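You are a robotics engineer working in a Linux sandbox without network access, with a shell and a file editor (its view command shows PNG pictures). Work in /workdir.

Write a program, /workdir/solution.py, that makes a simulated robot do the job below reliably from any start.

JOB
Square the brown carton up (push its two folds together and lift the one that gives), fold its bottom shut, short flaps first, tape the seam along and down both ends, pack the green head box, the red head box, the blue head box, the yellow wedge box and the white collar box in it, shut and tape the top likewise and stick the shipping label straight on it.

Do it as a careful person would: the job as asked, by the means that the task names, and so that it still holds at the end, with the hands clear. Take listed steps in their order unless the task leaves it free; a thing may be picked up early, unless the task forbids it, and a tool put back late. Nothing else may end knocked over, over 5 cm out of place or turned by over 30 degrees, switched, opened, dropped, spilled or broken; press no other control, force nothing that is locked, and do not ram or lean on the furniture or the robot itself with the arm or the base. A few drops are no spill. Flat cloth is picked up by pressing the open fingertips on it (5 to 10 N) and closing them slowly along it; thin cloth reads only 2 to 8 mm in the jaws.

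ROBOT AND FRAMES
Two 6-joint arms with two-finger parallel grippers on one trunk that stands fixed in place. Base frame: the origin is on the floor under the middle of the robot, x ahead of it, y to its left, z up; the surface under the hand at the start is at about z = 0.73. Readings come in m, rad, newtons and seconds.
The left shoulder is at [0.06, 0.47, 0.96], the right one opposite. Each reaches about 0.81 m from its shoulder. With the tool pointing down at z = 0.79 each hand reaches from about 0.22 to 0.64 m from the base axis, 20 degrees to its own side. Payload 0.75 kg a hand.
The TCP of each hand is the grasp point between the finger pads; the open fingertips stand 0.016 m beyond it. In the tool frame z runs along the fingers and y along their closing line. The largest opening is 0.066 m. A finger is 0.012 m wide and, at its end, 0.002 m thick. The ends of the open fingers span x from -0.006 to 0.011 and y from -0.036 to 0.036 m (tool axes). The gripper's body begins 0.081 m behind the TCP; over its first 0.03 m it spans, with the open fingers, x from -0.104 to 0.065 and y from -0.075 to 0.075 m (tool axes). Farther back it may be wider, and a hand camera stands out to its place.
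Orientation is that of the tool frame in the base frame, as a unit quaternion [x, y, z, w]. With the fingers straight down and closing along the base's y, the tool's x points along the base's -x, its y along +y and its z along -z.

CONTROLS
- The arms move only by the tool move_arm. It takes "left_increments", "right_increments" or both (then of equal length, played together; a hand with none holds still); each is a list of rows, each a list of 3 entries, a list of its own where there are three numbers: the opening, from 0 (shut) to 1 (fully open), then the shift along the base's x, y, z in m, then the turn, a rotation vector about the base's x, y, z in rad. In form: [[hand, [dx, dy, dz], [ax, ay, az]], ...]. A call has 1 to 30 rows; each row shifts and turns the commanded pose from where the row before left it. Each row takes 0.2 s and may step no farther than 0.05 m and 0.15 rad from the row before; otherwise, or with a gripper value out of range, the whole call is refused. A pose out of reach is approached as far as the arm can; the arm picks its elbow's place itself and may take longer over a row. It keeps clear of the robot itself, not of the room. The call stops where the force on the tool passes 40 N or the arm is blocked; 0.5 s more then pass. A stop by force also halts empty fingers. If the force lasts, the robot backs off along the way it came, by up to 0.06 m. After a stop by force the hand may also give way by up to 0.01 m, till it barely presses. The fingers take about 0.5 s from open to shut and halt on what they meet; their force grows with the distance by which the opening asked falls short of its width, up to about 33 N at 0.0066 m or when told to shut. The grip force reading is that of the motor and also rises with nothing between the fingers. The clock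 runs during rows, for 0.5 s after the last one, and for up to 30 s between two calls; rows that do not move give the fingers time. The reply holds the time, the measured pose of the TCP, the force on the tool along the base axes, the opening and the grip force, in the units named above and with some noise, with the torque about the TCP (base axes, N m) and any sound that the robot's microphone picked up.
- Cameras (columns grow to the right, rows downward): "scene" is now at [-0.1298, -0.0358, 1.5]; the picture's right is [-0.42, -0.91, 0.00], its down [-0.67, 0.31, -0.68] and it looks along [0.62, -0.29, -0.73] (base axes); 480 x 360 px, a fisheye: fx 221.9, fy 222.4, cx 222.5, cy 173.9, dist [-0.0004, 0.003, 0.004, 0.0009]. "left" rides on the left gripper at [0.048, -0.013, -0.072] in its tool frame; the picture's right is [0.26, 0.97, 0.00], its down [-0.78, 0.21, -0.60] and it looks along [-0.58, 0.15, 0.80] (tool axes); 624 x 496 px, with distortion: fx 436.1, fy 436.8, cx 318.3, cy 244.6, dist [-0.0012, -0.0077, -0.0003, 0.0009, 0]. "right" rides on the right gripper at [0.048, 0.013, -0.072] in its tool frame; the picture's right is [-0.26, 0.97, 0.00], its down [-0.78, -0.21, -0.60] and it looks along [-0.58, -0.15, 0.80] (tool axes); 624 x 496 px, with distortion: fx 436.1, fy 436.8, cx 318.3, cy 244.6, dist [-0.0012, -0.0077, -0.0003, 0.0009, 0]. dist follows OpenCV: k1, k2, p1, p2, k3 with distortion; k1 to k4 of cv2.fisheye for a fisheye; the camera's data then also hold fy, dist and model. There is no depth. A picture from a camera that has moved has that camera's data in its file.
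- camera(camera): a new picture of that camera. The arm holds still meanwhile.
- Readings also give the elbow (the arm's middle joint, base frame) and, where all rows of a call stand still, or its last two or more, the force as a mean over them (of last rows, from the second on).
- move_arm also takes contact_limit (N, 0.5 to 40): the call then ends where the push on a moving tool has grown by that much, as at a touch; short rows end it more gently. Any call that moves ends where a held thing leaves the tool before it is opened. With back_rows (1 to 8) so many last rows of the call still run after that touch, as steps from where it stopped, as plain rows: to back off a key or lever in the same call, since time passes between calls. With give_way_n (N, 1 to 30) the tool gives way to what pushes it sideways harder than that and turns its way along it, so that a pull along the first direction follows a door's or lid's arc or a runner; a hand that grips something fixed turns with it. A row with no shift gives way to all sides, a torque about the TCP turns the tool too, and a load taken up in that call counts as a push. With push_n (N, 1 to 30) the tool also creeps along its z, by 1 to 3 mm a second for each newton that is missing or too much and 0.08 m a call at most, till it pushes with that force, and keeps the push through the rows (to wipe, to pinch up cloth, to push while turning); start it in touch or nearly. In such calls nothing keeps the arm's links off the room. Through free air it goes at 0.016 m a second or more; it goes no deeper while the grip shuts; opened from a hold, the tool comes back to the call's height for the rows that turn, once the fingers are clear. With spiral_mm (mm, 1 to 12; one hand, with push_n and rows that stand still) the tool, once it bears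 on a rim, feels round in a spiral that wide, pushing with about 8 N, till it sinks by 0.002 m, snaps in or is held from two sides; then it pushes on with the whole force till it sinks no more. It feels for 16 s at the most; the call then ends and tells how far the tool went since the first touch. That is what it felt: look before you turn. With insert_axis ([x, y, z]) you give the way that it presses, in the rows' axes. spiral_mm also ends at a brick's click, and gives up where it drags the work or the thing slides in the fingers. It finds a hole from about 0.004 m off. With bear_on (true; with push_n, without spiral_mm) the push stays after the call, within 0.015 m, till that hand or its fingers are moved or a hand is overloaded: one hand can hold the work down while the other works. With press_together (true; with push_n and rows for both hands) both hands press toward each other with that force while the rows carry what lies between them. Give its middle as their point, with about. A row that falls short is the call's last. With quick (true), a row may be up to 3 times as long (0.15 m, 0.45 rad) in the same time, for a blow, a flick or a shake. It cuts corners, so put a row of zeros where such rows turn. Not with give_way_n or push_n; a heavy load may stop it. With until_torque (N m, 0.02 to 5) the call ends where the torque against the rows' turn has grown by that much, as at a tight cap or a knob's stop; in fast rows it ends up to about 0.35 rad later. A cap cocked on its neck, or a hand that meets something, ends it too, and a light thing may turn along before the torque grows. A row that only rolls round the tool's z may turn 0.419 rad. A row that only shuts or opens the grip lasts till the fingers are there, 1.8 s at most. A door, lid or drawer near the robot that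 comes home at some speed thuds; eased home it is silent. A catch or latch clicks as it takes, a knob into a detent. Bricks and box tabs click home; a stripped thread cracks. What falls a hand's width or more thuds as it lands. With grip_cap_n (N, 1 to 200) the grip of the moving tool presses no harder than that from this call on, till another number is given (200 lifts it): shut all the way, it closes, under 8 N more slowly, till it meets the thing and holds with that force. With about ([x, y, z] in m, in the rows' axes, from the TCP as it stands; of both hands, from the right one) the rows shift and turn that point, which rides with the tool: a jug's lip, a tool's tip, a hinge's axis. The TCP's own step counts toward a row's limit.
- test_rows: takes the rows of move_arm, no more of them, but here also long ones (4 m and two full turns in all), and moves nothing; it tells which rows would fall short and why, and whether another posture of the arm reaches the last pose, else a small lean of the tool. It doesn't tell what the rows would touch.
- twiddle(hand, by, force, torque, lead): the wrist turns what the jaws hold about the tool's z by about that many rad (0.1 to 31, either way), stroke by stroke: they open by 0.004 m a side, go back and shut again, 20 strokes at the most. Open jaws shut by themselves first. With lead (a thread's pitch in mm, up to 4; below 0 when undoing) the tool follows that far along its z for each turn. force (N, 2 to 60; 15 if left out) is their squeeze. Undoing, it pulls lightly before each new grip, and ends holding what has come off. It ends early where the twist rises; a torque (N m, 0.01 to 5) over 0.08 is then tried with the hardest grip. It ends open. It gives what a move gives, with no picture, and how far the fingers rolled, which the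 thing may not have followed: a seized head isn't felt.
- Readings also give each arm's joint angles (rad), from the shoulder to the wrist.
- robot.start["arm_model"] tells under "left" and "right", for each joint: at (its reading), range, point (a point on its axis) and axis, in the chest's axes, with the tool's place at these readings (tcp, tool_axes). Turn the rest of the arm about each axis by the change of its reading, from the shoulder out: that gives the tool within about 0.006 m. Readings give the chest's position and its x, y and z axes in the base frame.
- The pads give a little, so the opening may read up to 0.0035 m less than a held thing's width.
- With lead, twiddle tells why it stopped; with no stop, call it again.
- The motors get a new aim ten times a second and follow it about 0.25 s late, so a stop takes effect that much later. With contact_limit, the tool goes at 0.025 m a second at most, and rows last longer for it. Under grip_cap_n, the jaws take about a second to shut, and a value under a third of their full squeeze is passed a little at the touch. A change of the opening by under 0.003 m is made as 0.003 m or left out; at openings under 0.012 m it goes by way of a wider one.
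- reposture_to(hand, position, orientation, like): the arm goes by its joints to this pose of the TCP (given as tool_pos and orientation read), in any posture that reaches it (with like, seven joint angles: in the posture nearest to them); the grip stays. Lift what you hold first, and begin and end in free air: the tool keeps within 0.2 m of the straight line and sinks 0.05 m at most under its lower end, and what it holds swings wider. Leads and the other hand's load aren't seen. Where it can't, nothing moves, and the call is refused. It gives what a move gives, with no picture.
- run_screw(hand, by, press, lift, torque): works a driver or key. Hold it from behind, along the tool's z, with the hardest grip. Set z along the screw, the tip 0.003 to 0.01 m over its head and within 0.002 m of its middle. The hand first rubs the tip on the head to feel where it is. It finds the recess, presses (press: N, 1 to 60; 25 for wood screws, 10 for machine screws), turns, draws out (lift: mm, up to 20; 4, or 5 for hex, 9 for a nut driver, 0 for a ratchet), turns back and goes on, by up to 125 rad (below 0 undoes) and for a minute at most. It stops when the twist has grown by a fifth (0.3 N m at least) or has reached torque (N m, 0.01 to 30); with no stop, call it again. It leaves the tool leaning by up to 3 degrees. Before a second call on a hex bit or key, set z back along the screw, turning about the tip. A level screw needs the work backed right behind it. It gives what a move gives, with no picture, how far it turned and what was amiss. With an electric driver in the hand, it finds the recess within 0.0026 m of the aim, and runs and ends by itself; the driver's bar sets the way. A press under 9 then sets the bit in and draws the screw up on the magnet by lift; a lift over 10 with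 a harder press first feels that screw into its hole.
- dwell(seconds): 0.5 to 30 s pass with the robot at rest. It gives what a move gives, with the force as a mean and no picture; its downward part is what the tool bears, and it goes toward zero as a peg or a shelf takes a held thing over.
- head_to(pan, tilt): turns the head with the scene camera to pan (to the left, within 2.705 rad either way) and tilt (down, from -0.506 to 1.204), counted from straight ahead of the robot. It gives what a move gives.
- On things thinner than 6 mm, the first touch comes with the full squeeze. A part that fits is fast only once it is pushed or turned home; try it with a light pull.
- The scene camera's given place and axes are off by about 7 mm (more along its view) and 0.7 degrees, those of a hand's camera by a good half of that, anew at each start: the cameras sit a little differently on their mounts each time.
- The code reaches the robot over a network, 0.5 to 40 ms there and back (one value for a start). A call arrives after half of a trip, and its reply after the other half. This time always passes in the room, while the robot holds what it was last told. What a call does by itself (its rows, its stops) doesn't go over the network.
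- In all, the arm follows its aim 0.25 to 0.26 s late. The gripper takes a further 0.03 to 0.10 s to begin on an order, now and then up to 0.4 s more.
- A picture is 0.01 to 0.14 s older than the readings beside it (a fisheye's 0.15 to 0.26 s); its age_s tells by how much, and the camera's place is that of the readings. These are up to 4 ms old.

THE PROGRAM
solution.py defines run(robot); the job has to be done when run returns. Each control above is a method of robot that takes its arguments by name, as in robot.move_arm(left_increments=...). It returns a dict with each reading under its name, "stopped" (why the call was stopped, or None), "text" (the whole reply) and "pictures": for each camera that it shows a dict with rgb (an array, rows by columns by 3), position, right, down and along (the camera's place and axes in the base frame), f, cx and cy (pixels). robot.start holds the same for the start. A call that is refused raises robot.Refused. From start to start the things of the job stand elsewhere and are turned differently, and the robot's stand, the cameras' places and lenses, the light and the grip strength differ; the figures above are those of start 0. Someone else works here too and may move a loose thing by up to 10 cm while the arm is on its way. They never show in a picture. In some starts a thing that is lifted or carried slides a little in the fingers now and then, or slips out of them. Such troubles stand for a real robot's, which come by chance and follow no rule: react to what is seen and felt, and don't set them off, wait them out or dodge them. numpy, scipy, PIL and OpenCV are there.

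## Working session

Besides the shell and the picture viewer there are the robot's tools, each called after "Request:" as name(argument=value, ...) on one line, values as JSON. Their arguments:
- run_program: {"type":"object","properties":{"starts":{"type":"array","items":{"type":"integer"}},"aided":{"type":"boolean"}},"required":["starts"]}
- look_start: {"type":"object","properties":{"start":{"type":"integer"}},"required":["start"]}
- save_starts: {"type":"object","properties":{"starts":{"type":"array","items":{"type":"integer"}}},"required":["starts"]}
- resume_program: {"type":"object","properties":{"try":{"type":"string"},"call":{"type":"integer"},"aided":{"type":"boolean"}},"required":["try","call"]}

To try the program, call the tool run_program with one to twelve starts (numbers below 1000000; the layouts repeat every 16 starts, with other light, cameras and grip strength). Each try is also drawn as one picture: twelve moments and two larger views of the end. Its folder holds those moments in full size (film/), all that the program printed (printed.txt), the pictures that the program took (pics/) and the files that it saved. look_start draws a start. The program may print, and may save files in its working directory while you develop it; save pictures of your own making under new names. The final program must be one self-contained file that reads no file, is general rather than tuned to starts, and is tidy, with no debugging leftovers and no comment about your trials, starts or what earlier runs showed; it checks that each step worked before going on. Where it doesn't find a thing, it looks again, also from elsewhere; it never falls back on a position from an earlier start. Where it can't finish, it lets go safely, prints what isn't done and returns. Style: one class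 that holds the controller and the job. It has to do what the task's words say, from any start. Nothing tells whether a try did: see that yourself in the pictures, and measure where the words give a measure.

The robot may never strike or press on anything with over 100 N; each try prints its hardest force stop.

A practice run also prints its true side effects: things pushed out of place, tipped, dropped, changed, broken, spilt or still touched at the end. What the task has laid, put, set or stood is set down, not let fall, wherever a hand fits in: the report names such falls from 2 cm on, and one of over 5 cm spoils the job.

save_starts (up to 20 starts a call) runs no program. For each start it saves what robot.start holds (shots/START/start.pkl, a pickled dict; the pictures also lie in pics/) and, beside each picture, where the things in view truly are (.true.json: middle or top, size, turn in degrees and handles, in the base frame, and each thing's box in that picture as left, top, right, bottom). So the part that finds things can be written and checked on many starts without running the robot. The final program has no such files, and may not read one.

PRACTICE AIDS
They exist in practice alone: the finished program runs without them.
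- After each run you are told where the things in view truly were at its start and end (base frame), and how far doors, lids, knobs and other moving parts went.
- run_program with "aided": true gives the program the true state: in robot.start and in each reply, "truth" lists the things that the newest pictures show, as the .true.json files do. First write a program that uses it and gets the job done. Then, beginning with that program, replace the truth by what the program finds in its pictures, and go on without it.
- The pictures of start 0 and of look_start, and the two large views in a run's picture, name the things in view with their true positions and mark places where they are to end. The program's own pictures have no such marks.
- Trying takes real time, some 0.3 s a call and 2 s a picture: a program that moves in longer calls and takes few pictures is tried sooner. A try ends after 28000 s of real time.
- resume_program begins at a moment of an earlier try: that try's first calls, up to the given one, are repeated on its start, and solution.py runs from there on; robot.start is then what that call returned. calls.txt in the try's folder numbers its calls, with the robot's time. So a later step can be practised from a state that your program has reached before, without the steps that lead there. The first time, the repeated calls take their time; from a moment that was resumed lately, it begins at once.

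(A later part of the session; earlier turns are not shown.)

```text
                                                                                                                                                                                                                                                                                                                                                                                                                                                                                                                                                                                                                                                                                                                                                                                                                                                                                                                                                                                                                                                                                                                                                                                                                                                                                                                                                                                                                                                                                                                                                                                                                                                                                                                                                                                                                                                                                                                                                                                                                                                                                                                                                                                                                                                                                                                                                                                                                           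                                                                                                                                                                       .

start 94: the program ran to its end; ended at 1099 s after 602 calls; force stops 0; side effects: none; picture: runs/100_start94/film.png
truly, at the start (base frame, m): brown carton middle [0.38, -0.224, 0.732], turned -92.0 degrees; green head box middle [0.263, -0.078, 0.745], turned -140.0 degrees; brown carton inside top [0.338, -0.223, 0.808], turned -92.0 degrees; red head box middle [0.374, 0.037, 0.746], turned -33.0 degrees; blue head box middle [0.284, 0.162, 0.747], turned -77.0 degrees; yellow wedge box middle [0.55, -0.235, 0.745], turned 149.0 degrees; white collar box middle [0.525, -0.018, 0.744], turned -154.0 degrees; shipping label middle [0.624, -0.118, 0.805], turned -89.0 degrees; brown carton back wall middle [0.376, -0.374, 0.741], turned to 178.0 degrees (shut 90.0, open 0.0); brown carton back bottom flap middle [0.29, -0.371, 0.741], turned to 0.0 degrees (shut 90.0, open 0.0); brown carton back top flap middle [0.462, -0.376, 0.741], turned to 0.0 degrees (shut 90.0, open 0.0); brown carton left wall middle [0.381, -0.189, 0.738], turned to 2.0 degrees (shut 90.0, open 0.0); brown carton front bottom flap middle [0.294, -0.222, 0.732], turned to 0.0 degrees (shut 90.0, open 0.0); brown carton front top flap middle [0.467, -0.226, 0.732], turned to 0.0 degrees (shut 90.0, open 0.0); brown carton left bottom flap middle [0.299, -0.187, 0.738], turned to 0.0 degrees (shut 90.0, open 0.0); brown carton left top flap middle [0.464, -0.191, 0.738], turned to 0.0 degrees (shut 90.0, open 0.0)
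truly, at the end (base frame, m): brown carton middle [0.366, -0.217, 0.78], turned -79.0 degrees; shipping label middle [0.32, -0.23, 0.83], turned 8.0 degrees; red tape gun middle [0.441, -0.664, 0.759], turned 29.0 degrees
truly, parts that move: brown carton back wall turns from 90 (shut) to 0 (open) degrees: 178 at the start, 45 to 178 on the way, 92.6 at the end; brown carton back bottom flap turns from 90 (shut) to 0 (open) degrees: 0 at the start, 0 to 90.5 on the way, 90 at the end; brown carton back top flap turns from 90 (shut) to 0 (open) degrees: 0 at the start, -66.5 to 90.3 on the way, 90.1 at the end; brown carton left wall turns from 90 (shut) to 0 (open) degrees: 2 at the start, 2 to 135.1 on the way, 87.4 at the end; brown carton front bottom flap turns from 90 (shut) to 0 (open) degrees: 0 at the start, -1.5 to 90.5 on the way, 90 at the end; brown carton front top flap turns from 90 (shut) to 0 (open) degrees: 0 at the start, -60 to 90.7 on the way, 90.3 at the end; brown carton left bottom flap turns from 90 (shut) to 0 (open) degrees: 0 at the start, 0 to 158.3 on the way, 89.7 at the end; brown carton left top flap turns from 90 (shut) to 0 (open) degrees: 0 at the start, 0 to 104.2 on the way, 90 at the end
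                                                                                                                                                                                                                                                                                                                                                                                                                                                                                                                                                                                                                                                                                                                                                                                                                                                                                                                                                                                                                                                                                                                                                                                                                                                                                                                                                                                                                                                                                                                                                                                                                                                                                                                                                                                                                                                                                                                                                                                                                                                                                                                                                                                                                                                                                                                                                                                                                                                                                                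                                                                                                  .

start 95: the program ran to its end; ended at 1235 s after 686 calls; force stops 2, the hardest at 40 N; side effects: none; picture: runs/100_start95/film.png
truly, at the start (base frame, m): brown carton middle [0.336, -0.105, 0.732], turned -92.0 degrees; green head box middle [0.388, 0.061, 0.745], turned -172.0 degrees; brown carton inside top [0.294, -0.103, 0.808], turned -92.0 degrees; red head box middle [0.276, 0.172, 0.746], turned 170.0 degrees; blue head box middle [0.382, 0.269, 0.747], turned -6.0 degrees; yellow wedge box middle [0.412, 0.146, 0.745], turned 132.0 degrees; white collar box middle [0.524, -0.172, 0.744], turned 42.0 degrees; shipping label middle [0.618, 0.073, 0.805], turned -64.0 degrees; brown carton back wall middle [0.33, -0.254, 0.741], turned to 178.0 degrees (shut 90.0, open 0.0); brown carton left wall middle [0.337, -0.069, 0.738], turned to 2.0 degrees (shut 90.0, open 0.0); brown carton back bottom flap middle [0.244, -0.251, 0.741], turned to 0.0 degrees (shut 90.0, open 0.0); brown carton left bottom flap middle [0.255, -0.066, 0.738], turned to 0.0 degrees (shut 90.0, open 0.0); brown carton back top flap middle [0.417, -0.257, 0.741], turned to 0.0 degrees (shut 90.0, open 0.0); brown carton front top flap middle [0.422, -0.108, 0.732], turned to 0.0 degrees (shut 90.0, open 0.0); brown carton left top flap middle [0.42, -0.072, 0.738], turned to 0.0 degrees (shut 90.0, open 0.0); label feeder middle [0.641, 0.085, 0.767], turned -64.0 degrees
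truly, at the end (base frame, m): brown carton middle [0.401, -0.237, 0.78], turned -91.0 degrees; red tape gun middle [0.419, -0.495, 0.759], turned 20.0 degrees
truly, parts that move: brown carton back wall turns from 90 (shut) to 0 (open) degrees: 178 at the start, 45 to 178 on the way, 92.5 at the end; brown carton left wall turns from 90 (shut) to 0 (open) degrees: 2 at the start, 2 to 135.1 on the way, 87.5 at the end; brown carton back bottom flap turns from 90 (shut) to 0 (open) degrees: 0 at the start, 0 to 90.6 on the way, 90 at the end; brown carton left bottom flap turns from 90 (shut) to 0 (open) degrees: 0 at the start, 0 to 159 on the way, 89.7 at the end; brown carton back top flap turns from 90 (shut) to 0 (open) degrees: 0 at the start, -59.5 to 90.5 on the way, 90.3 at the end; brown carton front top flap turns from 90 (shut) to 0 (open) degrees: 0 at the start, -60 to 90.6 on the way, 90.3 at the end; brown carton left top flap turns from 90 (shut) to 0 (open) degrees: 0 at the start, 0 to 102.4 on the way, 90 at the end; brown carton front bottom flap turns from 90 (shut) to 0 (open) degrees: 0 at the start, 0 to 90.6 on the way, 90 at the end
                                                                                                                                                                                                                                                                                                                                                                                                                                                                                                                                                                                                                                                                                                                                                                                                                                                                                                                                                                                                                                                                                                                                                                                                                                                               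                                                                                                                                                                                                                                                                                                                                                                                                                                                                                                                                                                                                                                                                                                                                                                                                                                                                                                                                                                                                                                                                                                                                                                                                                                                                                                                                   .

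start 81: the program ran to its end; ended at 1060 s after 569 calls; force stops 0; side effects: none; picture: runs/100_start81/film.png
truly, at the start (base frame, m): brown carton middle [0.399, -0.112, 0.732], turned -81.0 degrees; green head box middle [0.565, 0.11, 0.745], turned -137.0 degrees; brown carton inside top [0.357, -0.118, 0.808], turned -81.0 degrees; red head box middle [0.257, 0.096, 0.746], turned 177.0 degrees; blue head box middle [0.283, 0.256, 0.747], turned -116.0 degrees; yellow wedge box middle [0.432, 0.091, 0.745], turned -81.0 degrees; white collar box middle [0.49, 0.265, 0.744], turned -105.0 degrees; shipping label middle [0.575, -0.041, 0.805], turned -110.0 degrees; brown carton left bottom flap middle [0.312, -0.09, 0.738], turned to 0.0 degrees (shut 90.0, open 0.0); brown carton front bottom flap middle [0.314, -0.125, 0.732], turned to 0.0 degrees (shut 90.0, open 0.0); brown carton left wall middle [0.393, -0.077, 0.738], turned to 2.0 degrees (shut 90.0, open 0.0); brown carton back bottom flap middle [0.338, -0.273, 0.741], turned to 0.0 degrees (shut 90.0, open 0.0); brown carton left top flap middle [0.475, -0.064, 0.738], turned to 0.0 degrees (shut 90.0, open 0.0); brown carton back wall middle [0.423, -0.26, 0.741], turned to 178.0 degrees (shut 90.0, open 0.0); brown carton front top flap middle [0.484, -0.098, 0.732], turned to 0.0 degrees (shut 90.0, open 0.0); brown carton back top flap middle [0.508, -0.246, 0.741], turned to 0.0 degrees (shut 90.0, open 0.0)
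truly, at the end (base frame, m): brown carton middle [0.373, -0.212, 0.78], turned -79.0 degrees; shipping label middle [0.326, -0.227, 0.83], turned -169.0 degrees; red tape gun middle [0.396, -0.5, 0.759], turned 13.0 degrees
truly, parts that move: brown carton left bottom flap turns from 90 (shut) to 0 (open) degrees: 0 at the start, 0 to 158.4 on the way, 89.7 at the end; brown carton front bottom flap turns from 90 (shut) to 0 (open) degrees: 0 at the start, -1 to 90.5 on the way, 90.1 at the end; brown carton left wall turns from 90 (shut) to 0 (open) degrees: 2 at the start, 2 to 135.1 on the way, 87.4 at the end; brown carton back bottom flap turns from 90 (shut) to 0 (open) degrees: 0 at the start, 0 to 90.5 on the way, 90 at the end; brown carton left top flap turns from 90 (shut) to 0 (open) degrees: 0 at the start, 0 to 104 on the way, 90 at the end; brown carton back wall turns from 90 (shut) to 0 (open) degrees: 178 at the start, 45 to 178 on the way, 92.6 at the end; brown carton front top flap turns from 90 (shut) to 0 (open) degrees: 0 at the start, -56.7 to 90.7 on the way, 90.3 at the end; brown carton back top flap turns from 90 (shut) to 0 (open) degrees: 0 at the start, -62.1 to 90.5 on the way, 90.1 at the end
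                                                                                                                                                                                                                                                                                                                                                                                                                                                                                                                                                                                                                                                                                                                                                                                                                                                                                                                                                                                                                                                                                                                                                                                                                                                                                                                                                                                                                                                                                                                                                                                                                                                                                                                                                                                                                                                                                                                                                                                                                                                                                                                                                                                                                                                                                                                                                                                                                                                                                                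                                                                                                  .

start 80: the program ran to its end; ended at 1013 s after 543 calls; force stops 0; side effects: none; picture: runs/100_start80/film.png
truly, at the start (base frame, m): brown carton middle [0.355, -0.14, 0.732], turned -90.0 degrees; green head box middle [0.464, 0.138, 0.745], turned -101.0 degrees; brown carton inside top [0.313, -0.14, 0.808], turned -90.0 degrees; red head box middle [0.269, 0.167, 0.746], turned -108.0 degrees; blue head box middle [0.437, 0.229, 0.747], turned -171.0 degrees; yellow wedge box middle [0.625, 0.069, 0.745], turned 177.0 degrees; white collar box middle [0.55, 0.196, 0.744], turned 10.0 degrees; shipping label middle [0.585, -0.045, 0.805], turned -90.0 degrees; brown carton back top flap middle [0.441, -0.29, 0.741], turned to 0.0 degrees (shut 90.0, open 0.0); brown carton back wall middle [0.355, -0.29, 0.741], turned to 178.0 degrees (shut 90.0, open 0.0); brown carton front top flap middle [0.441, -0.14, 0.732], turned to 0.0 degrees (shut 90.0, open 0.0); brown carton left top flap middle [0.437, -0.105, 0.738], turned to 0.0 degrees (shut 90.0, open 0.0); brown carton left wall middle [0.355, -0.105, 0.738], turned to 2.0 degrees (shut 90.0, open 0.0); brown carton back bottom flap middle [0.269, -0.29, 0.741], turned to 0.0 degrees (shut 90.0, open 0.0); brown carton front bottom flap middle [0.269, -0.14, 0.732], turned to 0.0 degrees (shut 90.0, open 0.0); brown carton left bottom flap middle [0.273, -0.105, 0.738], turned to 0.0 degrees (shut 90.0, open 0.0)
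truly, at the end (base frame, m): brown carton middle [0.371, -0.214, 0.78], turned -79.0 degrees; shipping label middle [0.325, -0.228, 0.83], turned 7.0 degrees; red tape gun middle [0.421, -0.554, 0.759], turned 11.0 degrees
truly, parts that move: brown carton back top flap turns from 90 (shut) to 0 (open) degrees: 0 at the start, -64.3 to 90.4 on the way, 90 at the end; brown carton back wall turns from 90 (shut) to 0 (open) degrees: 178 at the start, 45 to 178 on the way, 92.5 at the end; brown carton front top flap turns from 90 (shut) to 0 (open) degrees: 0 at the start, -59.2 to 90.6 on the way, 90.3 at the end; brown carton left top flap turns from 90 (shut) to 0 (open) degrees: 0 at the start, 0 to 105.6 on the way, 90 at the end; brown carton left wall turns from 90 (shut) to 0 (open) degrees: 2 at the start, 2 to 135.1 on the way, 87.5 at the end; brown carton back bottom flap turns from 90 (shut) to 0 (open) degrees: 0 at the start, -1.1 to 90.5 on the way, 90 at the end; brown carton front bottom flap turns from 90 (shut) to 0 (open) degrees: 0 at the start, 0 to 90.5 on the way, 90 at the end; brown carton left bottom flap turns from 90 (shut) to 0 (open) degrees: 0 at the start, 0 to 159 on the way, 89.7 at the end
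                                                                                                                                                                                                                                                                                                                                                                                                                                                                                                                                                                                                                                                                                                                                                                                                                                                                                                                                                                                                                                                                                                                                                                                                                                                                                                                                                                                                                                                                                                                                                                                                                                                                                                                                                                                                                                                                                                                                                                                                                                                                                                                                                                                                                                                                                                                                                                                                                                                                                                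                                                                                                  .
```

```bash
cd /workdir && N=12 W=170 ./t.sh 100; cat t.sh
```

```text
## 100_start80 step 15 putting the tape gun back @535 t=987.6 real=1359 opened:2
#took [1,1,1,1,1,1] [1,1,1] 0
The carton is packed,taped and labelled.
## 100_start81 step 15 putting the tape gun back @561 t=1033.8 real=1422 opened:2
#took [1,1,1,1,1,1] [1,1,1] 0
#took [1,1,1,1,1,1] [1,0,1] 0
The carton is packed,taped and labelled.
## 100_start82 step 15 putting the tape gun back @727 t=1302.5 real=1861 opened:2
#took [1,1,1,1,1,0] [0,1,0] 0
#took [0,1,1,1,0,0] [0,0,1] 1
! taping the bottom: the tape did not take at 355 [tape_bottom:2043,seal:2027]
#took [1,1,1,1,1,1] [1,1,1] 0
! taping the top: (stopped in row 2 (right hand): the held thing left the tool at 621 [tape_top:2062,seal:2020,take_gun:1719]
#took [1,1,1,1,1,1] [1,1,1] 0
The carton is packed,taped and labelled.
## 100_start84 step 15 putting the tape gun back @746 t=1375.7 real=2031 opened:2
#took [1,0,1,1,1,1] [1,1,1] 0
#took [0,0,1,0,0,0] [0,0,0] 1
! taping the bottom: the tape did not take at 342 [tape_bottom:2043,seal:2027]
#took [1,0,0,0,0,1] [1,1,0] 1
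#took [1,1,1,1,1,1] [0,1,1] 0
#took [1,1,1,1,1,1] [1,1,0] 0
The carton is packed,taped and labelled.
FAILED RuntimeError(the left hand cannot reach [ 0.27 -0.17 0.86]) [run:11,ends:92,go:834]
## 100_start85 step 15 putting the tape gun back @593 t=1050.0 real=1501 opened:3
#took [1,1,1,1,1,1] [1,1,1] 0
The carton is packed,taped and labelled.
## 100_start86 step 15 putting the tape gun back @643 t=1161.6 real=1688 opened:2
#took [1,1,1,1,1,0] [1,0,0] 0
#took [1,1,1,1,1,1] [1,1,1] 0
! packing the blue box: (stopped in row 3 (left hand): the held thing left the tool at 425 [pack:1862,pick:1204]
#took [1,1,1,1,1,1] [1,1,1] 0
The carton is packed,taped and labelled.
## 100_start88 step 11 packing the white box @538 t=896.5 real=1189 opened:4
#took [1,1,1,1,1,1] [1,1,1] 0
! packing the blue box: the left hand was stopped on its way (stopped in row 4 (left hand): the arm was blocked at 466 [pack:1867,go:853,send:873]
! folding the top shut: (stopped in row 3 (right hand): force at 42 N at 567 [shut_top:2055,shut_flaps:1648,fold_long_flap:1640,bend:1579]
! folding the top shut: (stopped in row 1 (right hand): force at 45 N at 605 [shut_top:2055,shut_flaps:1648,fold_long_flap:1639,bend:1582,settle:789]
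! folding the top shut: the carton is not to be seen at 621 [take_stock:2112,inspect_carton:1053]
! folding the top shut: the carton is not to be seen at 633 [take_stock:2112,inspect_carton:1053]
! folding the top shut: the carton is not to be seen at 645 [take_stock:2112,inspect_carton:1053]
FAILED RuntimeError("the right hand was stopped on its way (stopped in row 30 (right hand): the arm was blocked (arm near the robots body)
## 100_start90 step 3 standing it on its top @159 t=268.9 real=379 opened:2
! folding the bottom shut: (stopped in row 1 (left hand): force at 40 N at 226 [shut_bottom:2036,shut_flaps:1653,fold_long_flap:1639,bend:1582,settle:789]
! folding the bottom shut: the carton is not where its flaps were folded at 276 [shut_bottom:2036,shut_flaps:1659,inspect_carton:1053]
! folding the bottom shut: the carton is not to be seen at 288 [take_stock:2112,inspect_carton:1053]
! folding the bottom shut: the carton is not to be seen at 298 [take_stock:2112,inspect_carton:1053]
! folding the bottom shut: the carton is not to be seen at 308 [take_stock:2112,inspect_carton:1053]
FAILED RuntimeError(the left hand cannot reach [-0.19 -0.33 0.93]) [run:11,ends:92,go:834]
## 100_start92 step 15 putting the tape gun back @584 t=1057.1 real=1454 opened:2
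! folding the bottom shut: (stopped in row 3 (left hand): force at 40 N at 209 [shut_bottom:2036,shut_flaps:1653,fold_long_flap:1640,bend:1579]
#took [1,1,1,1,1,1] [1,1,0] 0
#took [1,1,1,1,1,1] [1,1,1] 0
The carton is packed,taped and labelled.
## 100_start93 step 15 putting the tape gun back @623 t=1147.7 real=1713 opened:2
#took [1,1,1,1,1,1] [1,1,1] 0
! folding the top shut: (stopped in row 3 (right hand): force at 42 N at 432 [shut_top:2055,shut_flaps:1648,fold_long_flap:1640,bend:1579]
! folding the top shut: (stopped in row 3 (right hand): force at 40 N at 474 [shut_top:2055,shut_flaps:1648,fold_long_flap:1640,bend:1579]
#took [1,1,1,1,1,1] [1,1,1] 0
The carton is packed,taped and labelled.
## 100_start94 step 15 putting the tape gun back @594 t=1073.9 real=1455 opened:2
#took [1,1,1,1,1,1] [1,1,1] 0
The carton is packed,taped and labelled.
## 100_start95 step 12 folding the top shut @491 t=865.9 real=1234 opened:2
! folding the bottom shut: (stopped in row 3 (left hand): force at 40 N at 220 [shut_bottom:2036,shut_flaps:1653,fold_long_flap:1640,bend:1579]
#took [1,1,1,1,1,1] [1,1,1] 0
! taping the top: the carton cannot be held down at 543 [tape_top:2062,seal:2024,tape:1812]
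! taping the top: (stopped in row 12 (right hand): force at 40 N at 551 [get_clear:2099,lay_gun:1731]
! taping the top: (stopped in row 10 (right hand): the held thing left the tool at 573 [tape_top:2062,seal:2020,take_gun:1716]
! taping the top: (left hand SHORT) at 619 [tape_top:2062,seal:2024,tape:1809]
! taping the top: (left hand SHORT) at 666 [tape_top:2062,seal:2024,tape:1809]
#!/bin/bash
# t.sh RUN : troubles of each start of a run
for d in $(ls -d /workdir/runs/$1*); do echo "## $(basename $d) $(grep -E '^== step' $d/printed.txt | tail -1 | cut -c4-70) opened:$(grep -c '^== opened' $d/printed.txt)"
grep -h -E '^Trouble|^   at|#took|^FAILED|^The cart' $d/printed.txt | sed -E "s/a move was cut short //; s/\(the readings.*//; s/; the commanded.*//; s/, 'require:[0-9]*'//; s/, 'glide:[0-9]*'//; s/'//g; s/Trouble with /! /; s/True/1/g; s/False/0/g; s/, /,/g; s/the force on the tool passed its limit/force/; s/out of reach,approached as far as the arm can/SHORT/" | awk '/^   at/{print p $0; p=""; next} /^!/{p=$0; next} {print}' | sed 's/  */ /g' | cut -c1-${W:-190} | uniq | head -${N:-6}; done
```

```bash
cd /workdir && cat src/75_flaps.py
```

```text
    # Moving the squared carton.

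    def carry(self, to, turn=0, roll=30, depth=.068):
        """Takes the carton between two fingertips, turns it about the line between them and sets it down."""
        place = self.places['carton']
        start = pose(self.rim()[:3, 3] - UP * depth, rz(place[2]))
        beside = shifted(start, UP * .02)
        corners = apply(inverse(start) @ self.carton_pose(place, self.corner),
                        np.vstack(carton_parts(self.corner, self.upper, self.lower)))
        shares = np.linspace(0, 1, 19)
        course = [flat(place + share * (to - place), TABLE - (corners @ rx(turn * share)[2]).min() + .025) for share in shares]
        course[-1] = end = shifted(course[-1], -UP * .029)

        def finger(hand, frame, angle, out, yaw, twist):
            s = SIDE[hand]
            return frame @ tip_at(X * s * (LENGTH / 2 + .0045 + out), aim(90 + 90 * s - yaw, 82, -s * (roll + twist + angle)))

        def squeeze(frame):
            return {hand: frame[:3, 0] * -10 * s for hand, s in SIDE.items()}

        def comfort(hand, yaw, twist, bend):
            held = [finger(hand, frame, turn * share, 0, yaw, twist) for frame, share in zip(course[::2], shares[::2])]
            free = [finger(hand, beside, 0, .03, yaw, twist), finger(hand, start, 0, .008, yaw, twist),
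                    *held, finger(hand, end, turn, .03, yaw, twist)]
            ease = min(self.ease(hand, free, bend=bend), self.ease(hand, held, bend=bend, push=squeeze(end)[hand]))
            return min(ease, .1) - abs(yaw) / 700 - abs(twist) / 1000

        def hands(frame, angle, out=0.):
            return {hand: finger(hand, frame, angle, out, *ways[hand][:2]) for hand in HANDS}

        yaws = {'left': range(0, 13 if turn else 19, 3), 'right': [0]}
        ways = {hand: max(product(yaws[hand], (0, -12, 12), (1, -1)), key=lambda way: comfort(hand, *way)) for hand in HANDS}
        print('#ways', ways, [round(comfort(hand, *ways[hand]), 2) for hand in HANDS])
        for hand, frame in hands(beside, 0, .03).items():
            self.grip[hand] = 0.
            self.go(hand, frame, bend=ways[hand][2])
        self.glide(hands(start, 0, .008), speed=.1)
        self.settle(*HANDS)
        self.glide(hands(start, 0), speed=.03, push=squeeze(start), wait=1)
        REP('squeezed')
        self.glide({hand: [hands(frame, turn * share)[hand] for frame, share in zip(course, shares)] for hand in HANDS},
                   speed=.08, turn=.4, push={hand: [squeeze(frame)[hand] for frame in course] for hand in HANDS})
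        REP('down')
        self.places['carton'], self.lying = to.copy(), False
        if turn:
            self.corner, self.upper, self.lower = 180 - self.corner, self.lower[[2, 1, 0, 3]], self.upper[[2, 1, 0, 3]]
            self.taped[:] = False
        self.glide(hands(end, turn, .03), speed=.05)
        self.move(hands(shifted(end, UP * .06), turn, .04))
        self.check_carton('the carton did not come to stand')

    def nudge(self, to):
        """Pushes the upright carton to the right by its left end wall, as far toward a place as one hand can."""
        place = self.places['carton']
        shift = to - place
        swerve = np.clip(wrap(bearing(shift) - (place[2] + to[2]) / 2, 180), -4, 4)
        track = [place]
        for share in np.linspace(0, 1, 11)[1:]:
            heading = place[2] + shift[2] * share + 6 * swerve * share * (1 - share)
            step = rz((heading + track[-1][2]) / 2)[:2, 0] * np.hypot(*shift[:2]) / 10
            track.append(np.r_[track[-1][:2] - step, heading])
        push = flat(to)[:3, 0] * -5

        def behind(place, axes, out=0.):
            return flat(place) @ tip_at((LENGTH / 2 + .008 + out, 0, .068 + out), axes)

        def reached(hand, axes):
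            return list(takewhile(lambda place: self.ease(hand, [behind(place, axes, .018)], opening=JAW) > 0
                                  and self.ease(hand, [behind(place, axes)], opening=JAW, push=push) > 0, track))

        ways = [(hand, rx(lean) @ aim(180, tilt)) for hand, tilt, lean in NUDGING]
        hand, axes = max(ways, key=lambda way: len(reached(*way)))
        track = reached(hand, axes)
        print('#nudge', hand, axes[:, 2].round(2), len(track))
        require(len(track) > 1, 'the carton cannot be pushed')
        self.park(OTHER[hand])
        self.grip[hand] = 1.
        self.go(hand, behind(place, axes, .018))
        self.settle(hand, within=.003, tries=2)
        self.glide({hand: [behind(place, axes) for place in track]}, speed=.05, push={hand: push})
        self.places['carton'] = track[-1]
        self.settle(hand, within=.004, tries=1)
        self.glide({hand: behind(track[-1], axes, .018)}, speed=.1)
        self.check_carton('the carton is not where it was pushed')

    # The flaps. The left hand works on the left short flap and the near long one, the right hand on the others.

    def short_flap(self, hand, angle):
        """The pose of a fingertip on the outside of a short flap, and its force."""
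        s, rim = SIDE[hand], self.rim()
        point = (s * (LENGTH / 2 + .002 - .03 * sin(angle) + .004 * cos(angle)), .006,
                 .03 * cos(angle) + .003 * sin(angle) - .004)
        force = rim[:3, :3] @ (-s * cos(angle), 0, -sin(angle)) * max(angle, 0) / 15
        return rim @ tip_at(point, aim(90 + 90 * s, np.interp(angle, (0, 90, 130), (35, 20, 0)), -90 * s)), force

    def long_flap(self, hand, angle):
        """The same for a long flap; while that is steep, its edge meets the side of the finger."""
        s, rim = SIDE[hand], self.rim()
        point = (-s * (np.interp(angle, (20, 50), (.035, 0)) if self.packed else .008),
                 s * (WIDTH / 2 - .045 * sin(angle) + .006 * cos(angle) + .00045 * max(0, 30 - angle)),
                 .045 * cos(angle) + .004 * sin(angle))
        force = rim[:3, :3] @ (0, -s * cos(angle), -sin(angle)) * np.interp(angle, (-15, 20, 80, 90), (0, 3.5, 7, 14))
        toward = 180 if hand == 'left' else np.interp(angle, (50, 85), (0, 18))  # leaves the near flap room to swing
        return rim @ tip_at(point, aim(toward, np.interp(angle, (-60, 10), (32, 45)))), force

    def inside_flap(self, hand, angle):
        """The same for a fingertip that bends a long flap outward by an angle."""
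        s, rim = SIDE[hand], self.rim()
        point = (0, s * (WIDTH / 2 + .002 + .047 * sin(angle) - .006 * cos(angle)), .047 * cos(angle) + .003 * sin(angle))
        force = rim[:3, :3] @ (0, s * cos(angle), -sin(angle)) * max(angle + 12, 0) / 12
        return rim @ tip_at(point, aim(90 + 90 * s, 32)), force

    def end_wall(self, hand, angle):
        """The same for a fingertip that keeps the empty carton from sliding while the flap across from it is folded."""
        s, rim = SIDE[hand], self.rim()
        point = (s * (LENGTH / 2 + .006 + .0006 * max(0, -angle)), .006, -.02)
        return rim @ tip_at(point, aim(90 + 90 * s, 35, -90 * s)), rim[:3, 0] * -s * np.interp(angle, *BRACING)

    def near_wall(self, _, angle):
        rim, point = self.rim(), (-.002, WIDTH / 2 + .007 + .0006 * max(0, -angle), -.02)
        return rim @ tip_at(point, aim(232, 55)), rim[:3, 1] * -np.interp(angle, *BRACING)

    def reach_flaps(self, finger, angles, brace=None):
        frames = {hand: finger(hand, angle)[0] for hand, angle in angles.items()}
        if brace:
            frames.update({OTHER[hand]: brace(OTHER[hand], -20)[0] for hand in angles})
        for hand, frame in frames.items():
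            self.grip[hand] = 0.
            self.go(hand, shifted(frame, UP * .06), room=.015)
        self.glide(frames, speed=.1)
        self.settle(*frames, within=.003, tries=2)

    def bend(self, finger, angles, brace=None, settle=True):
        """Takes fingertips through lists of flap angles; if there is one only, the other may brace the carton."""
        steps = {hand: [finger(hand, angle) for angle in course] for hand, course in angles.items()}
        if brace:
            steps.update({OTHER[hand]: [brace(OTHER[hand], angle) for angle in course] for hand, course in angles.items()})
        self.glide({hand: [frame for frame, _ in course] for hand, course in steps.items()}, speed=.06,
                   push={hand: [force for _, force in course] for hand, course in steps.items()})
        if settle:
            self.settle(*angles, within=.005, tries=2)
        REP(str({h: round(a[-1]) for h, a in angles.items()}))

    def lift_off(self, *hands):
        self.glide({hand: shifted(self.goal[hand], UP * .06) for hand in hands}, speed=.1)

    def rest(self, seconds):
        self.reply = self.robot.dwell(seconds=seconds)

    def crease_short_flaps(self, *hands):
        """Bends short flaps on as far as they go, and holds them there."""
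        bending = hands
        for angle in 115, 128, 140, 150:
            self.bend(self.short_flap, dict.fromkeys(bending, [angle]), settle=False)
            bending = [hand for hand in bending if np.linalg.norm(self.reply[hand + '_wrist_force']) < 17]
            if not bending:
                break
        self.settle(*bending, within=.005, tries=1)
        depth = self.rim()[2, 3] - max(apply(self.tool(hand), TIP)[2] for hand in hands)
        require(self.packed or depth > .0175, 'a short flap does not go down')
        self.rest(20)
        self.bend(self.short_flap, dict.fromkeys(hands, (115, 95, 80)), settle=False)
        self.lift_off(*hands)

    def fold_short_flaps(self):
        """Creases the short flaps so far that they stay down.

        The empty carton is light, so each is folded against the other hand. In the packed carton the left flap
        has no room to be creased, and is held till a long flap lies over it.
        """
        def fold(hands, brace=None):
            for course in (0, 15, 30, 45), (60, 75, 90, 100):
                self.bend(self.short_flap, dict.fromkeys(hands, course), brace)

        if self.packed:
            self.reach_flaps(self.short_flap, dict.fromkeys(HANDS, -20))
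            fold(HANDS)
            self.crease_short_flaps('right')
        else:
            for hand, other in OTHER.items():
                self.reach_flaps(self.short_flap, {hand: -20}, self.end_wall)
                fold([hand], self.end_wall)
                self.bend(self.short_flap, {hand: (80, 60, 45)}, settle=False)
                self.glide({other: self.end_wall(other, -20)[0]})
                self.lift_off(*HANDS)
                self.upper[2 + SIDE[hand]] = SPRUNG_BACK
                self.see_carton(doubt=.01)
            self.reach_flaps(self.short_flap, dict.fromkeys(HANDS, 30))
            self.bend(self.short_flap, dict.fromkeys(HANDS, (50, 70, 85, 100)))
            self.crease_short_flaps(*HANDS)
        self.upper[[1, 3]] = 92

    def fold_long_flap(self, hand, brace=None):
        """Folds a long flap and holds it shut."""
        outside = min(self.upper[1 + SIDE[hand]] - 15, 20)
        self.reach_flaps(self.long_flap, {hand: outside}, brace)
        for course in np.linspace(outside, 20, 5), (35, 52), (60, 75):
            self.bend(self.long_flap, {hand: course}, brace)
        self.bend(self.long_flap, {hand: [90]}, brace, settle=False)
        self.upper[1 + SIDE[hand]] = 90

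    def shut_flaps(self):
        if max(self.upper[[0, 2]]) < SPRUNG_BACK:
            self.fold_short_flaps()
        self.see_carton(doubt=.012)
        braced = not self.packed and self.upper[0] < SPRUNG_BACK
        self.fold_long_flap('right', self.near_wall if braced else None)
        if braced:
            self.glide({'left': self.near_wall('left', -30)[0]})
        self.lift_off('left')
        self.see_carton(doubt=.02)
        self.fold_long_flap('left')
        self.rest(10)
        self.upper[[0, 2]] = SPRUNG_BACK
        self.bend(self.long_flap, dict.fromkeys(HANDS, (70, 45)), settle=False)
        self.glide({hand: [shifted(self.goal[hand], UP * .05 + self.rim()[:3, 0] * s * out) for out in (0, .1)]
                    for hand, s in SIDE.items()}, speed=.1)
        self.inspect_carton('the carton is not where its flaps were folded')
        require(min(self.upper[[0, 2]]) >= SPRUNG_BACK, 'the long flaps do not stay folded')

    def splay(self):
        """Bends the long flaps outward, out of the way of the hand that packs."""
        self.reach_flaps(self.inside_flap, dict.fromkeys(HANDS, -18))
        for course in (0, 15), (25, 35), (45, 56):
            self.bend(self.inside_flap, dict.fromkeys(HANDS, course))
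        self.rest(12)
        self.bend(self.inside_flap, dict.fromkeys(HANDS, (40, 20, 5)), settle=False)
        self.lift_off(*HANDS)
        self.upper[[0, 2]] = -34
        self.park()
        self.see_carton(doubt=.012)
```

```bash
cd /workdir && cat src/40_ctrl.py src/95_job.py
```

```text
class CartonPacker:
    """Controls both arms and does the job."""

    def __init__(self, robot):
        self.robot, self.reply = robot, robot.start
        self.offsets = {hand: np.zeros(6) for hand in HANDS}
        self.mounts = {camera: np.zeros(6) for camera in (*HANDS, 'scene')}
        self.mats = {}
        self.grip = dict.fromkeys(HANDS, 1.)
        self.held = dict.fromkeys(HANDS)  # a thing's name and how it is gripped
        self.load = {hand: np.zeros((0, 4)) for hand in HANDS}  # balls round what is held, in tool axes
        self.weight = {hand: (TIP, 0.) for hand in HANDS}
        self.contact = dict.fromkeys(HANDS, TIP)
        self.push = {hand: np.zeros(3) for hand in HANDS}
        self.trim = {hand: np.zeros(6) for hand in HANDS}
        self.drift = {hand: np.zeros(6) for hand in HANDS}  # the way each joint turned last, from -1 to 1
        self.sent = {hand: self.reading(hand) for hand in HANDS}
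        self.goal = {hand: self.tool(hand) for hand in HANDS}
        self.unsure = set(HANDS)  # hands whose commanded pose is not exactly known
        self.sounds = ''
        self.in_hand = GUN_HELD  # the gun in the right tool's axes
        self.gun_home = None
        self.taped = np.zeros(6, bool)  # for each stretch of the seam that faces up
        self.seat = None  # of the label on the carton, once it lies there
        self.places = {}  # of the things that lie on the table
        self.sizes = dict(BOXES)  # as the boxes lie
        self.packed = []
        self.table_edge = 0.  # on the left
        self.headroom = .09  # kept above the table on the way
        self.lying, self.corner, self.upper, self.lower = True, 2., np.zeros(4), np.zeros(4)  # of the carton

    # Readings.

    def reading(self, hand):
        return pose(self.reply[hand + '_tool_pos'], Rotation.from_quat(self.reply[hand + '_orientation']).as_matrix())

    def joints(self, hand):
        return np.delete(np.array(self.reply[hand + '_joint angles']), 2)

    def width(self, hand):
        return self.reply[hand + '_width']

    def torques(self, hand, q, push):
        """What the joints bear from a push and from the weight that is held."""
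        tool, points, axes = chain(hand, q)
        middle, weight = self.weight[hand]
        loads = ((self.contact[hand], push), (middle, UP * weight))
        return sum((np.cross(apply(tool, point) - points, force) * axes).sum(1) for point, force in loads)

    def error(self, hand, q):
        """How far each joint truly is from its reading."""
        return self.offsets[hand] + LINK_GIVE * (gravity(hand, q) - self.torques(hand, q, self.push[hand]))

    def tool(self, hand):
        q = self.joints(hand)
        return forward(hand, q + self.error(hand, q)) @ inverse(forward(hand, q)) @ self.reading(hand)

    def order(self, hand, q, push=0 * UP):
        """The joint angles to ask for so that the joints truly come to q."""
        weight, load = gravity(hand, q), self.torques(hand, q, push)
        friction = (STICTION + LOADED_STICTION * np.abs(weight)) * self.drift[hand]
        return q - self.offsets[hand] + (SERVO_GIVE + LINK_GIVE) * load - (DROOP + LINK_GIVE) * weight + friction

    def note_turn(self, hand, turn):
        self.drift[hand] = np.clip(self.drift[hand] + turn / .004, -1, 1)

    def posture(self, hand, frame, near=None):
        near = self.joints(hand) if near is None else near
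        q = solve(hand, frame, near)
        return near if q is None else q

    def miss(self, hand):
        return difference(self.tool(hand), self.goal[hand])

    def balls(self, hand):
        return np.vstack([hand_balls(max(self.width(hand), self.grip[hand] * JAW)), self.load[hand]])

    # Motion.

    def play(self, rows, **options):
        """Sends one call of rows per hand; returns why it ended early, if it did."""
        before = {hand: self.reading(hand) for hand in rows}
        self.reply = self.robot.move_arm(**{hand + '_increments': r for hand, r in rows.items()}, **options)
        self.sounds += self.reply.get('heard', '') + ' '
        why = self.reply['stopped'] or next((key for key in self.reply if 'out of reach' in key), None)
        if why or 'push_n' in options:
            self.unsure |= set(HANDS if why else rows)
        halted = HANDS if self.reply['stopped'] and 'contact_limit' not in options else rows if why else ()
        for hand in halted:
            if "row's line" in why and hand in rows:
                whole = np.sum([np.r_[shift, turn] for _, shift, turn in rows[hand]], axis=0)
                share = whole[:3] @ (self.reading(hand) - before[hand])[:3, 3] / (whole[:3] @ whole[:3])
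                self.sent[hand] = moved(self.sent[hand], whole * (share - 1))
            else:
                self.sent[hand] = self.reading(hand)
            self.push[hand], self.trim[hand], self.goal[hand] = np.zeros(3), np.zeros(6), self.tool(hand)
        return why

    def row(self, hand, target):
        step = difference(self.sent[hand], target)
        step[:3] *= min(1, .0499 / (np.linalg.norm(step[:3]) + 1e-9))
        step[3:] *= min(1, .149 / (np.linalg.norm(step[3:]) + 1e-9))
        self.sent[hand] = moved(self.sent[hand], step)
        return [self.grip[hand], step[:3].tolist(), step[3:].tolist()]

    def move(self, paths, speed=.15, turn=.5, push=None, wait=0, **options):
        """Moves hands together along straight lines through a pose or as many poses each.

        push gives the force with which each hand is to bear on its contact, at the end or at each pose.
        """
        paths = {hand: [self.goal[hand], *np.reshape(path, (-1, 4, 4))] for hand, path in paths.items()}
        count = len(next(iter(paths.values()))) - 1
        forces = {hand: np.vstack([self.push[hand], np.broadcast_to((push or {}).get(hand, 0.), (count, 3))])
                  for hand in paths}
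        costs = np.full(count, 1e-6)
        for hand, path in paths.items():
            steps = np.array([difference(a, b) for a, b in zip(path, path[1:])])
            costs = np.max([costs, np.linalg.norm(steps[:, :3], axis=1) / (.2 * speed),
                            np.linalg.norm(steps[:, 3:], axis=1) / (.2 * turn),
                            np.linalg.norm(np.diff(forces[hand], axis=0), axis=1) / 3], axis=0)
        total = np.r_[0, np.cumsum(costs)]
        shares = np.interp(np.linspace(0, total[-1], math.ceil(total[-1]) + 1)[1:], total, np.arange(count + 1))
        shares = np.r_[shares, [count] * wait]
        for first in range(0, len(shares), 30):
            rows = {hand: [] for hand in paths}
            for hand, path in paths.items():
                q = self.posture(hand, self.goal[hand])
                for share in shares[first:first + 30]:
                    k = min(int(share), count - 1)
                    goal = self.goal[hand] = blend(path[k], path[k + 1], share - k)
                    self.push[hand] = forces[hand][k] + (share - k) * (forces[hand][k + 1] - forces[hand][k])
                    q, before = self.posture(hand, goal, q), q
                    self.note_turn(hand, q - before)
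                    target = forward(hand, self.order(hand, q, self.push[hand])) @ inverse(forward(hand, q)) @ goal
                    rows[hand].append(self.row(hand, moved(target, self.trim[hand])))
            why = self.play(rows, **options)
            if why:
                return why
        return None

    def glide(self, paths, **options):
        """A move that has to run to its end."""
        why = self.move(paths, **options)
        require(not why, f'a move was cut short ({why})')

    def settle(self, *hands, within=.002, tries=3):
        """Makes up for what the joints' friction leaves of a move."""
        for _ in range(tries):
            off = [hand for hand in hands if np.linalg.norm(self.miss(hand)[:3]) > within]
            if not off:
                return
            for hand in off:
                self.note_turn(hand, self.posture(hand, self.goal[hand]) - self.posture(hand, self.tool(hand)))
                self.trim[hand] = self.trim[hand] + .75 * self.miss(hand)
            self.glide({hand: self.goal[hand] for hand in off}, push=dict(self.push))

    def touch(self, hand, expected, way=-UP, doubt=.007, force=4):
        """Moves slowly on till the hand meets something near a pose; returns by how much it went beyond that pose."""
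        for _ in range(3):
            met = self.move({hand: shifted(expected, way * (doubt + .012))}, speed=.02, contact_limit=force)
            beyond = way @ (self.tool(hand) - expected)[:3, 3]
            if not met or beyond > -doubt:
                break
        return np.clip(beyond, -doubt, doubt)

    def jaws(self, hand, opening, rows=4, **options):
        self.grip[hand] = min(opening / JAW, 1.)
        return self.move({hand: self.goal[hand]}, push=dict(self.push), wait=rows, **options)

    def gap_function(self, hand, obstacles):
        """The distance of that arm, by its joint angles, from the obstacles and the other arm."""
        other, balls = OTHER[hand], self.balls(hand)
        others, sizes = arm_balls(other, self.joints(other) + self.offsets[other], self.balls(other))

        def gap(q):
            points, radii = arm_balls(hand, q, balls)
            between = np.linalg.norm(points[:, None] - others, axis=2) - radii[:, None] - sizes
            return min((distances(points, obstacles) - radii).min(), between.min() - .01,
                       clearance(hand, q - self.offsets[hand], self.grip[hand] * JAW, BODY) - BODY_ROOM / 2)
        return gap

    def ease(self, hand, poses, obstacles=(), opening=0., bend=1, room=0., push=None):
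        """How well a hand can pass through poses; below 0 it is short of reach or of room."""
        q, worst = solve(hand, poses[0], bend=bend), 1.
        for frame in poses:
            q = None if q is None else solve(hand, frame, q)
            if q is None:
                return -1.
            asked = q - self.offsets[hand] if push is None else self.order(hand, q, push)
            worst = min(worst, margin(asked) - .06, asked[4] * bend - .25)
            if worst > -.1:
                worst = min(worst, 30 * (clearance(hand, asked, opening, BODY) - BODY_ROOM))
            if obstacles and worst > 0:
                worst = min(worst, 30 * (clearance(hand, q, opening, obstacles) - room))
        return worst

    def go(self, hand, goal, room=.025, speed=.22, bend=1):
        """Takes a hand to a pose by its joints, round everything that is known."""
        end = solve(hand, goal, bend=bend)
        require(margin(end) > 0, f'the {hand} hand cannot reach {goal[:3, 3].round(2)}')
        self.push[hand], self.trim[hand] = np.zeros(3), np.zeros(6)
        begin = self.posture(hand, self.sent[hand])
        if hand in self.unsure:
            self.reposture(hand, begin)
        obstacles = [*self.obstacles(), region((-1, -2, 0), (2, 2, TABLE + self.headroom))]
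        way = plan(2 * begin - self.order(hand, begin), end, self.gap_function(hand, obstacles), room)
        require(way, f'there is no free way for the {hand} hand')
        self.note_turn(hand, way[-1] - way[-2])
        way = [begin] + [self.order(hand, q) for q in way[1:]]
        rows = []
        for a, b in zip(way, way[1:]):
            if a[4] * b[4] < 0:  # a straight wrist is crossed by its pitch alone
                straight, side = a + (b - a) * a[4] / (a[4] - b[4]), np.eye(6)[4] * np.sign(a[4]) * .15
                self.send(hand, rows + self.joint_rows(hand, a, straight + side, speed))
                rows, a = [], straight - side
                self.reposture(hand, a)
            rows += self.joint_rows(hand, a, b, speed)
        self.goal[hand] = goal
        self.send(hand, rows)

    def reposture(self, hand, q):
        frame = self.sent[hand] = forward(hand, q)
        self.unsure.discard(hand)
        self.reply = self.robot.reposture_to(hand=hand, position=frame[:3, 3].tolist(), like=np.insert(q, 2, 0).tolist(),
                                             orientation=Rotation.from_matrix(frame[:3, :3]).as_quat().tolist())

    def joint_rows(self, hand, a, b, speed):
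        frames = [forward(hand, q) for q in np.linspace(a, b, 21)]
        steps = np.array([difference(p, q) for p, q in zip(frames, frames[1:])]) * 20
        count = max(np.abs(b - a).max() / .2, np.linalg.norm(steps[:, :3], axis=1).max() / (.2 * speed),
                    np.linalg.norm(steps[:, 3:], axis=1).max() / .13)
        return [self.row(hand, forward(hand, q)) for q in np.linspace(a, b, int(count) + 2)[1:]]

    def send(self, hand, rows):
        """Plays rows, starting each call gently, as a jerk reads like a knock."""
        for first in range(0, len(rows), 29):
            (grip, *step), *rest = rows[first:first + 29]
            why = self.play({hand: [[grip, *np.multiply(step, share).tolist()] for share in (.35, .65)] + rest})
            require(not why, f'the {hand} hand was stopped on its way ({why})')

    # The job. After a mishap each step can be taken up again.

    def lay_out(self):
        """Makes room, lays the flat carton ready and moves the boxes that could not be packed from where they lie."""
        self.clear_work_area()
        self.lay_out_carton()
        for name in BOXES:
            if not self.packing_grips(name, self.places[name], .05):
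                self.set_aside(name)

    def seal(self):
        """Tapes the seam, and once more if the strip did not take everywhere."""
        if self.taped.all():
            return
        self.take_gun()
        MARK('gun')
        for _ in range(2):
            if not self.taped.all():
                self.tape()
        self.park('left')
        self.lay_gun()
        require(self.taped.all(), 'the tape did not take')

    def stand_on_top(self):
        if self.lying:
            self.carry(FOLDING, 90, 30, HEIGHT / 2)

    def shut_bottom(self):
        if np.abs((self.places['carton'] - FOLDING) / (.02, .03, 9)).max() > 1:
            self.carry(FOLDING)
        self.shut_flaps()

    def tape_bottom(self):
        for _ in range(2):
            if np.abs((self.places['carton'] - TAPING) / (.015, .012, 4.5)).max() > 1:
                self.carry(TAPING)
        MARK('at taping')
        self.seal()

    def stand_upright(self):
        self.check_carton('the carton is not where it was taped')
        if self.lower[0] < 45:
            self.carry(PACKING, -180, 195)
        MARK('flipped')
        self.splay()

    def shut_top(self):
        self.park()
        self.check_carton('the carton is not where it was packed')
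        self.shut_flaps()

    def tape_top(self):
        for _ in range(4):
            if self.places['carton'][1] > TAPING[1] + .012:
                self.nudge(TAPING)
        MARK('nudged')
        self.seal()
        self.check_carton('the carton is not where it was taped')

    def put_gun_back(self):
        """Sees to it that the gun lies as it was found."""
        for _ in range(3):
            self.park('right')
            self.seek('gun')
            now, home = (apply(flat(place), (.09, 0, 0)) for place in (self.places['gun'], self.gun_home))
            print('#gun', (now - home).round(3), round(wrap(self.places['gun'][2] - self.gun_home[2])))
            if np.linalg.norm(now - home) < .04 and abs(wrap(self.places['gun'][2] - self.gun_home[2])) < 22:
                return
            self.take_gun()
            self.lay_gun()
        raise RuntimeError('the tape gun does not lie where it was found')

    def get_clear(self):
        """Draws the hands back, lays down the gun or the box that they still hold and parks them."""
        self.rest(1.5)
        for hand in HANDS:
            if self.held[hand] and self.held[hand][0] != 'label' and self.width(hand) < .012:
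                self.let_go(hand, JAW)
            if not self.held[hand]:  # shut fingers may have caught a flap between them
                self.contact[hand], self.grip[hand] = TIP, max(self.grip[hand], .25)
        for hand in HANDS:
            self.trim[hand], tool = np.zeros(6), self.tool(hand)
            way = [shifted(tool, UP * up - tool[:3, 2] * [.04, .04, 0]) for up in (.07, .13)]
            for _ in range(3):
                if not self.parked(hand) and self.tool(hand)[2, 3] < tool[2, 3] + .06:
                    self.move({hand: way}, speed=.08, grip_cap_n=200)
        if 'carton' in self.places and not self.lying:
            known = self.places['carton'], self.corner
            if self.see_carton(doubt=.03) < .8:
                self.places['carton'], self.corner = known
        for hand in HANDS:
            name = self.held[hand] and self.held[hand][0]
            if name == 'gun':
                self.lay_gun()
            elif name in BOXES:
                self.set_down(hand)
            if name != 'label':
                self.park(hand)

    def take_stock(self):
        """Finds again what was dropped or may have been pushed."""
        if 'carton' not in self.places:
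            return
        if self.lying:
            self.see_carton(doubt=.03, corner=40)
        else:
            self.inspect_carton('the carton is not to be seen')
        for name in TITLES:
            if name in self.places or name in self.packed:
                continue
            if name in BOXES and self.lower[0] > 45 and self.see_packed('left', name):
                self.packed.append(name)
            else:
                self.seek(name)

    def attempt(self, title, step):
        """Tries a step up to five times; tells whether it was done."""
        for attempt in range(5):
            try:
                if attempt:
                    self.get_clear()
                    self.take_stock()
                step()
                return True
            except Exception as trouble:
                print(f'Trouble with {title}: {trouble}')
                TRACE(trouble)
        return False

    def work(self, first=0):
        steps = [('finding the things', self.survey), ('laying the things out', self.lay_out),
                 ('squaring the carton', self.square), ('standing it on its top', self.stand_on_top),
                 ('folding the bottom shut', self.shut_bottom), ('taping the bottom', self.tape_bottom),
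                 ('standing the carton upright', self.stand_upright),
                 *[('packing the ' + TITLES[name], partial(self.pack, name)) for name in BOXES],
                 ('folding the top shut', self.shut_top), ('taping the top', self.tape_top),
                 ('sticking the label on', self.stick_label), ('putting the tape gun back', self.put_gun_back)]
        for index, (title, step) in list(enumerate(steps))[first:]:
            if not self.attempt(title, step):
                self.attempt('getting the hands clear', self.get_clear)
                print('Not done:', ', '.join(title for title, _ in steps[index:]))
                return
            MARK(f'step {index} {title}')
        print('The carton is packed, taped and labelled.')


def run(robot):
    CartonPacker(robot).work()
```

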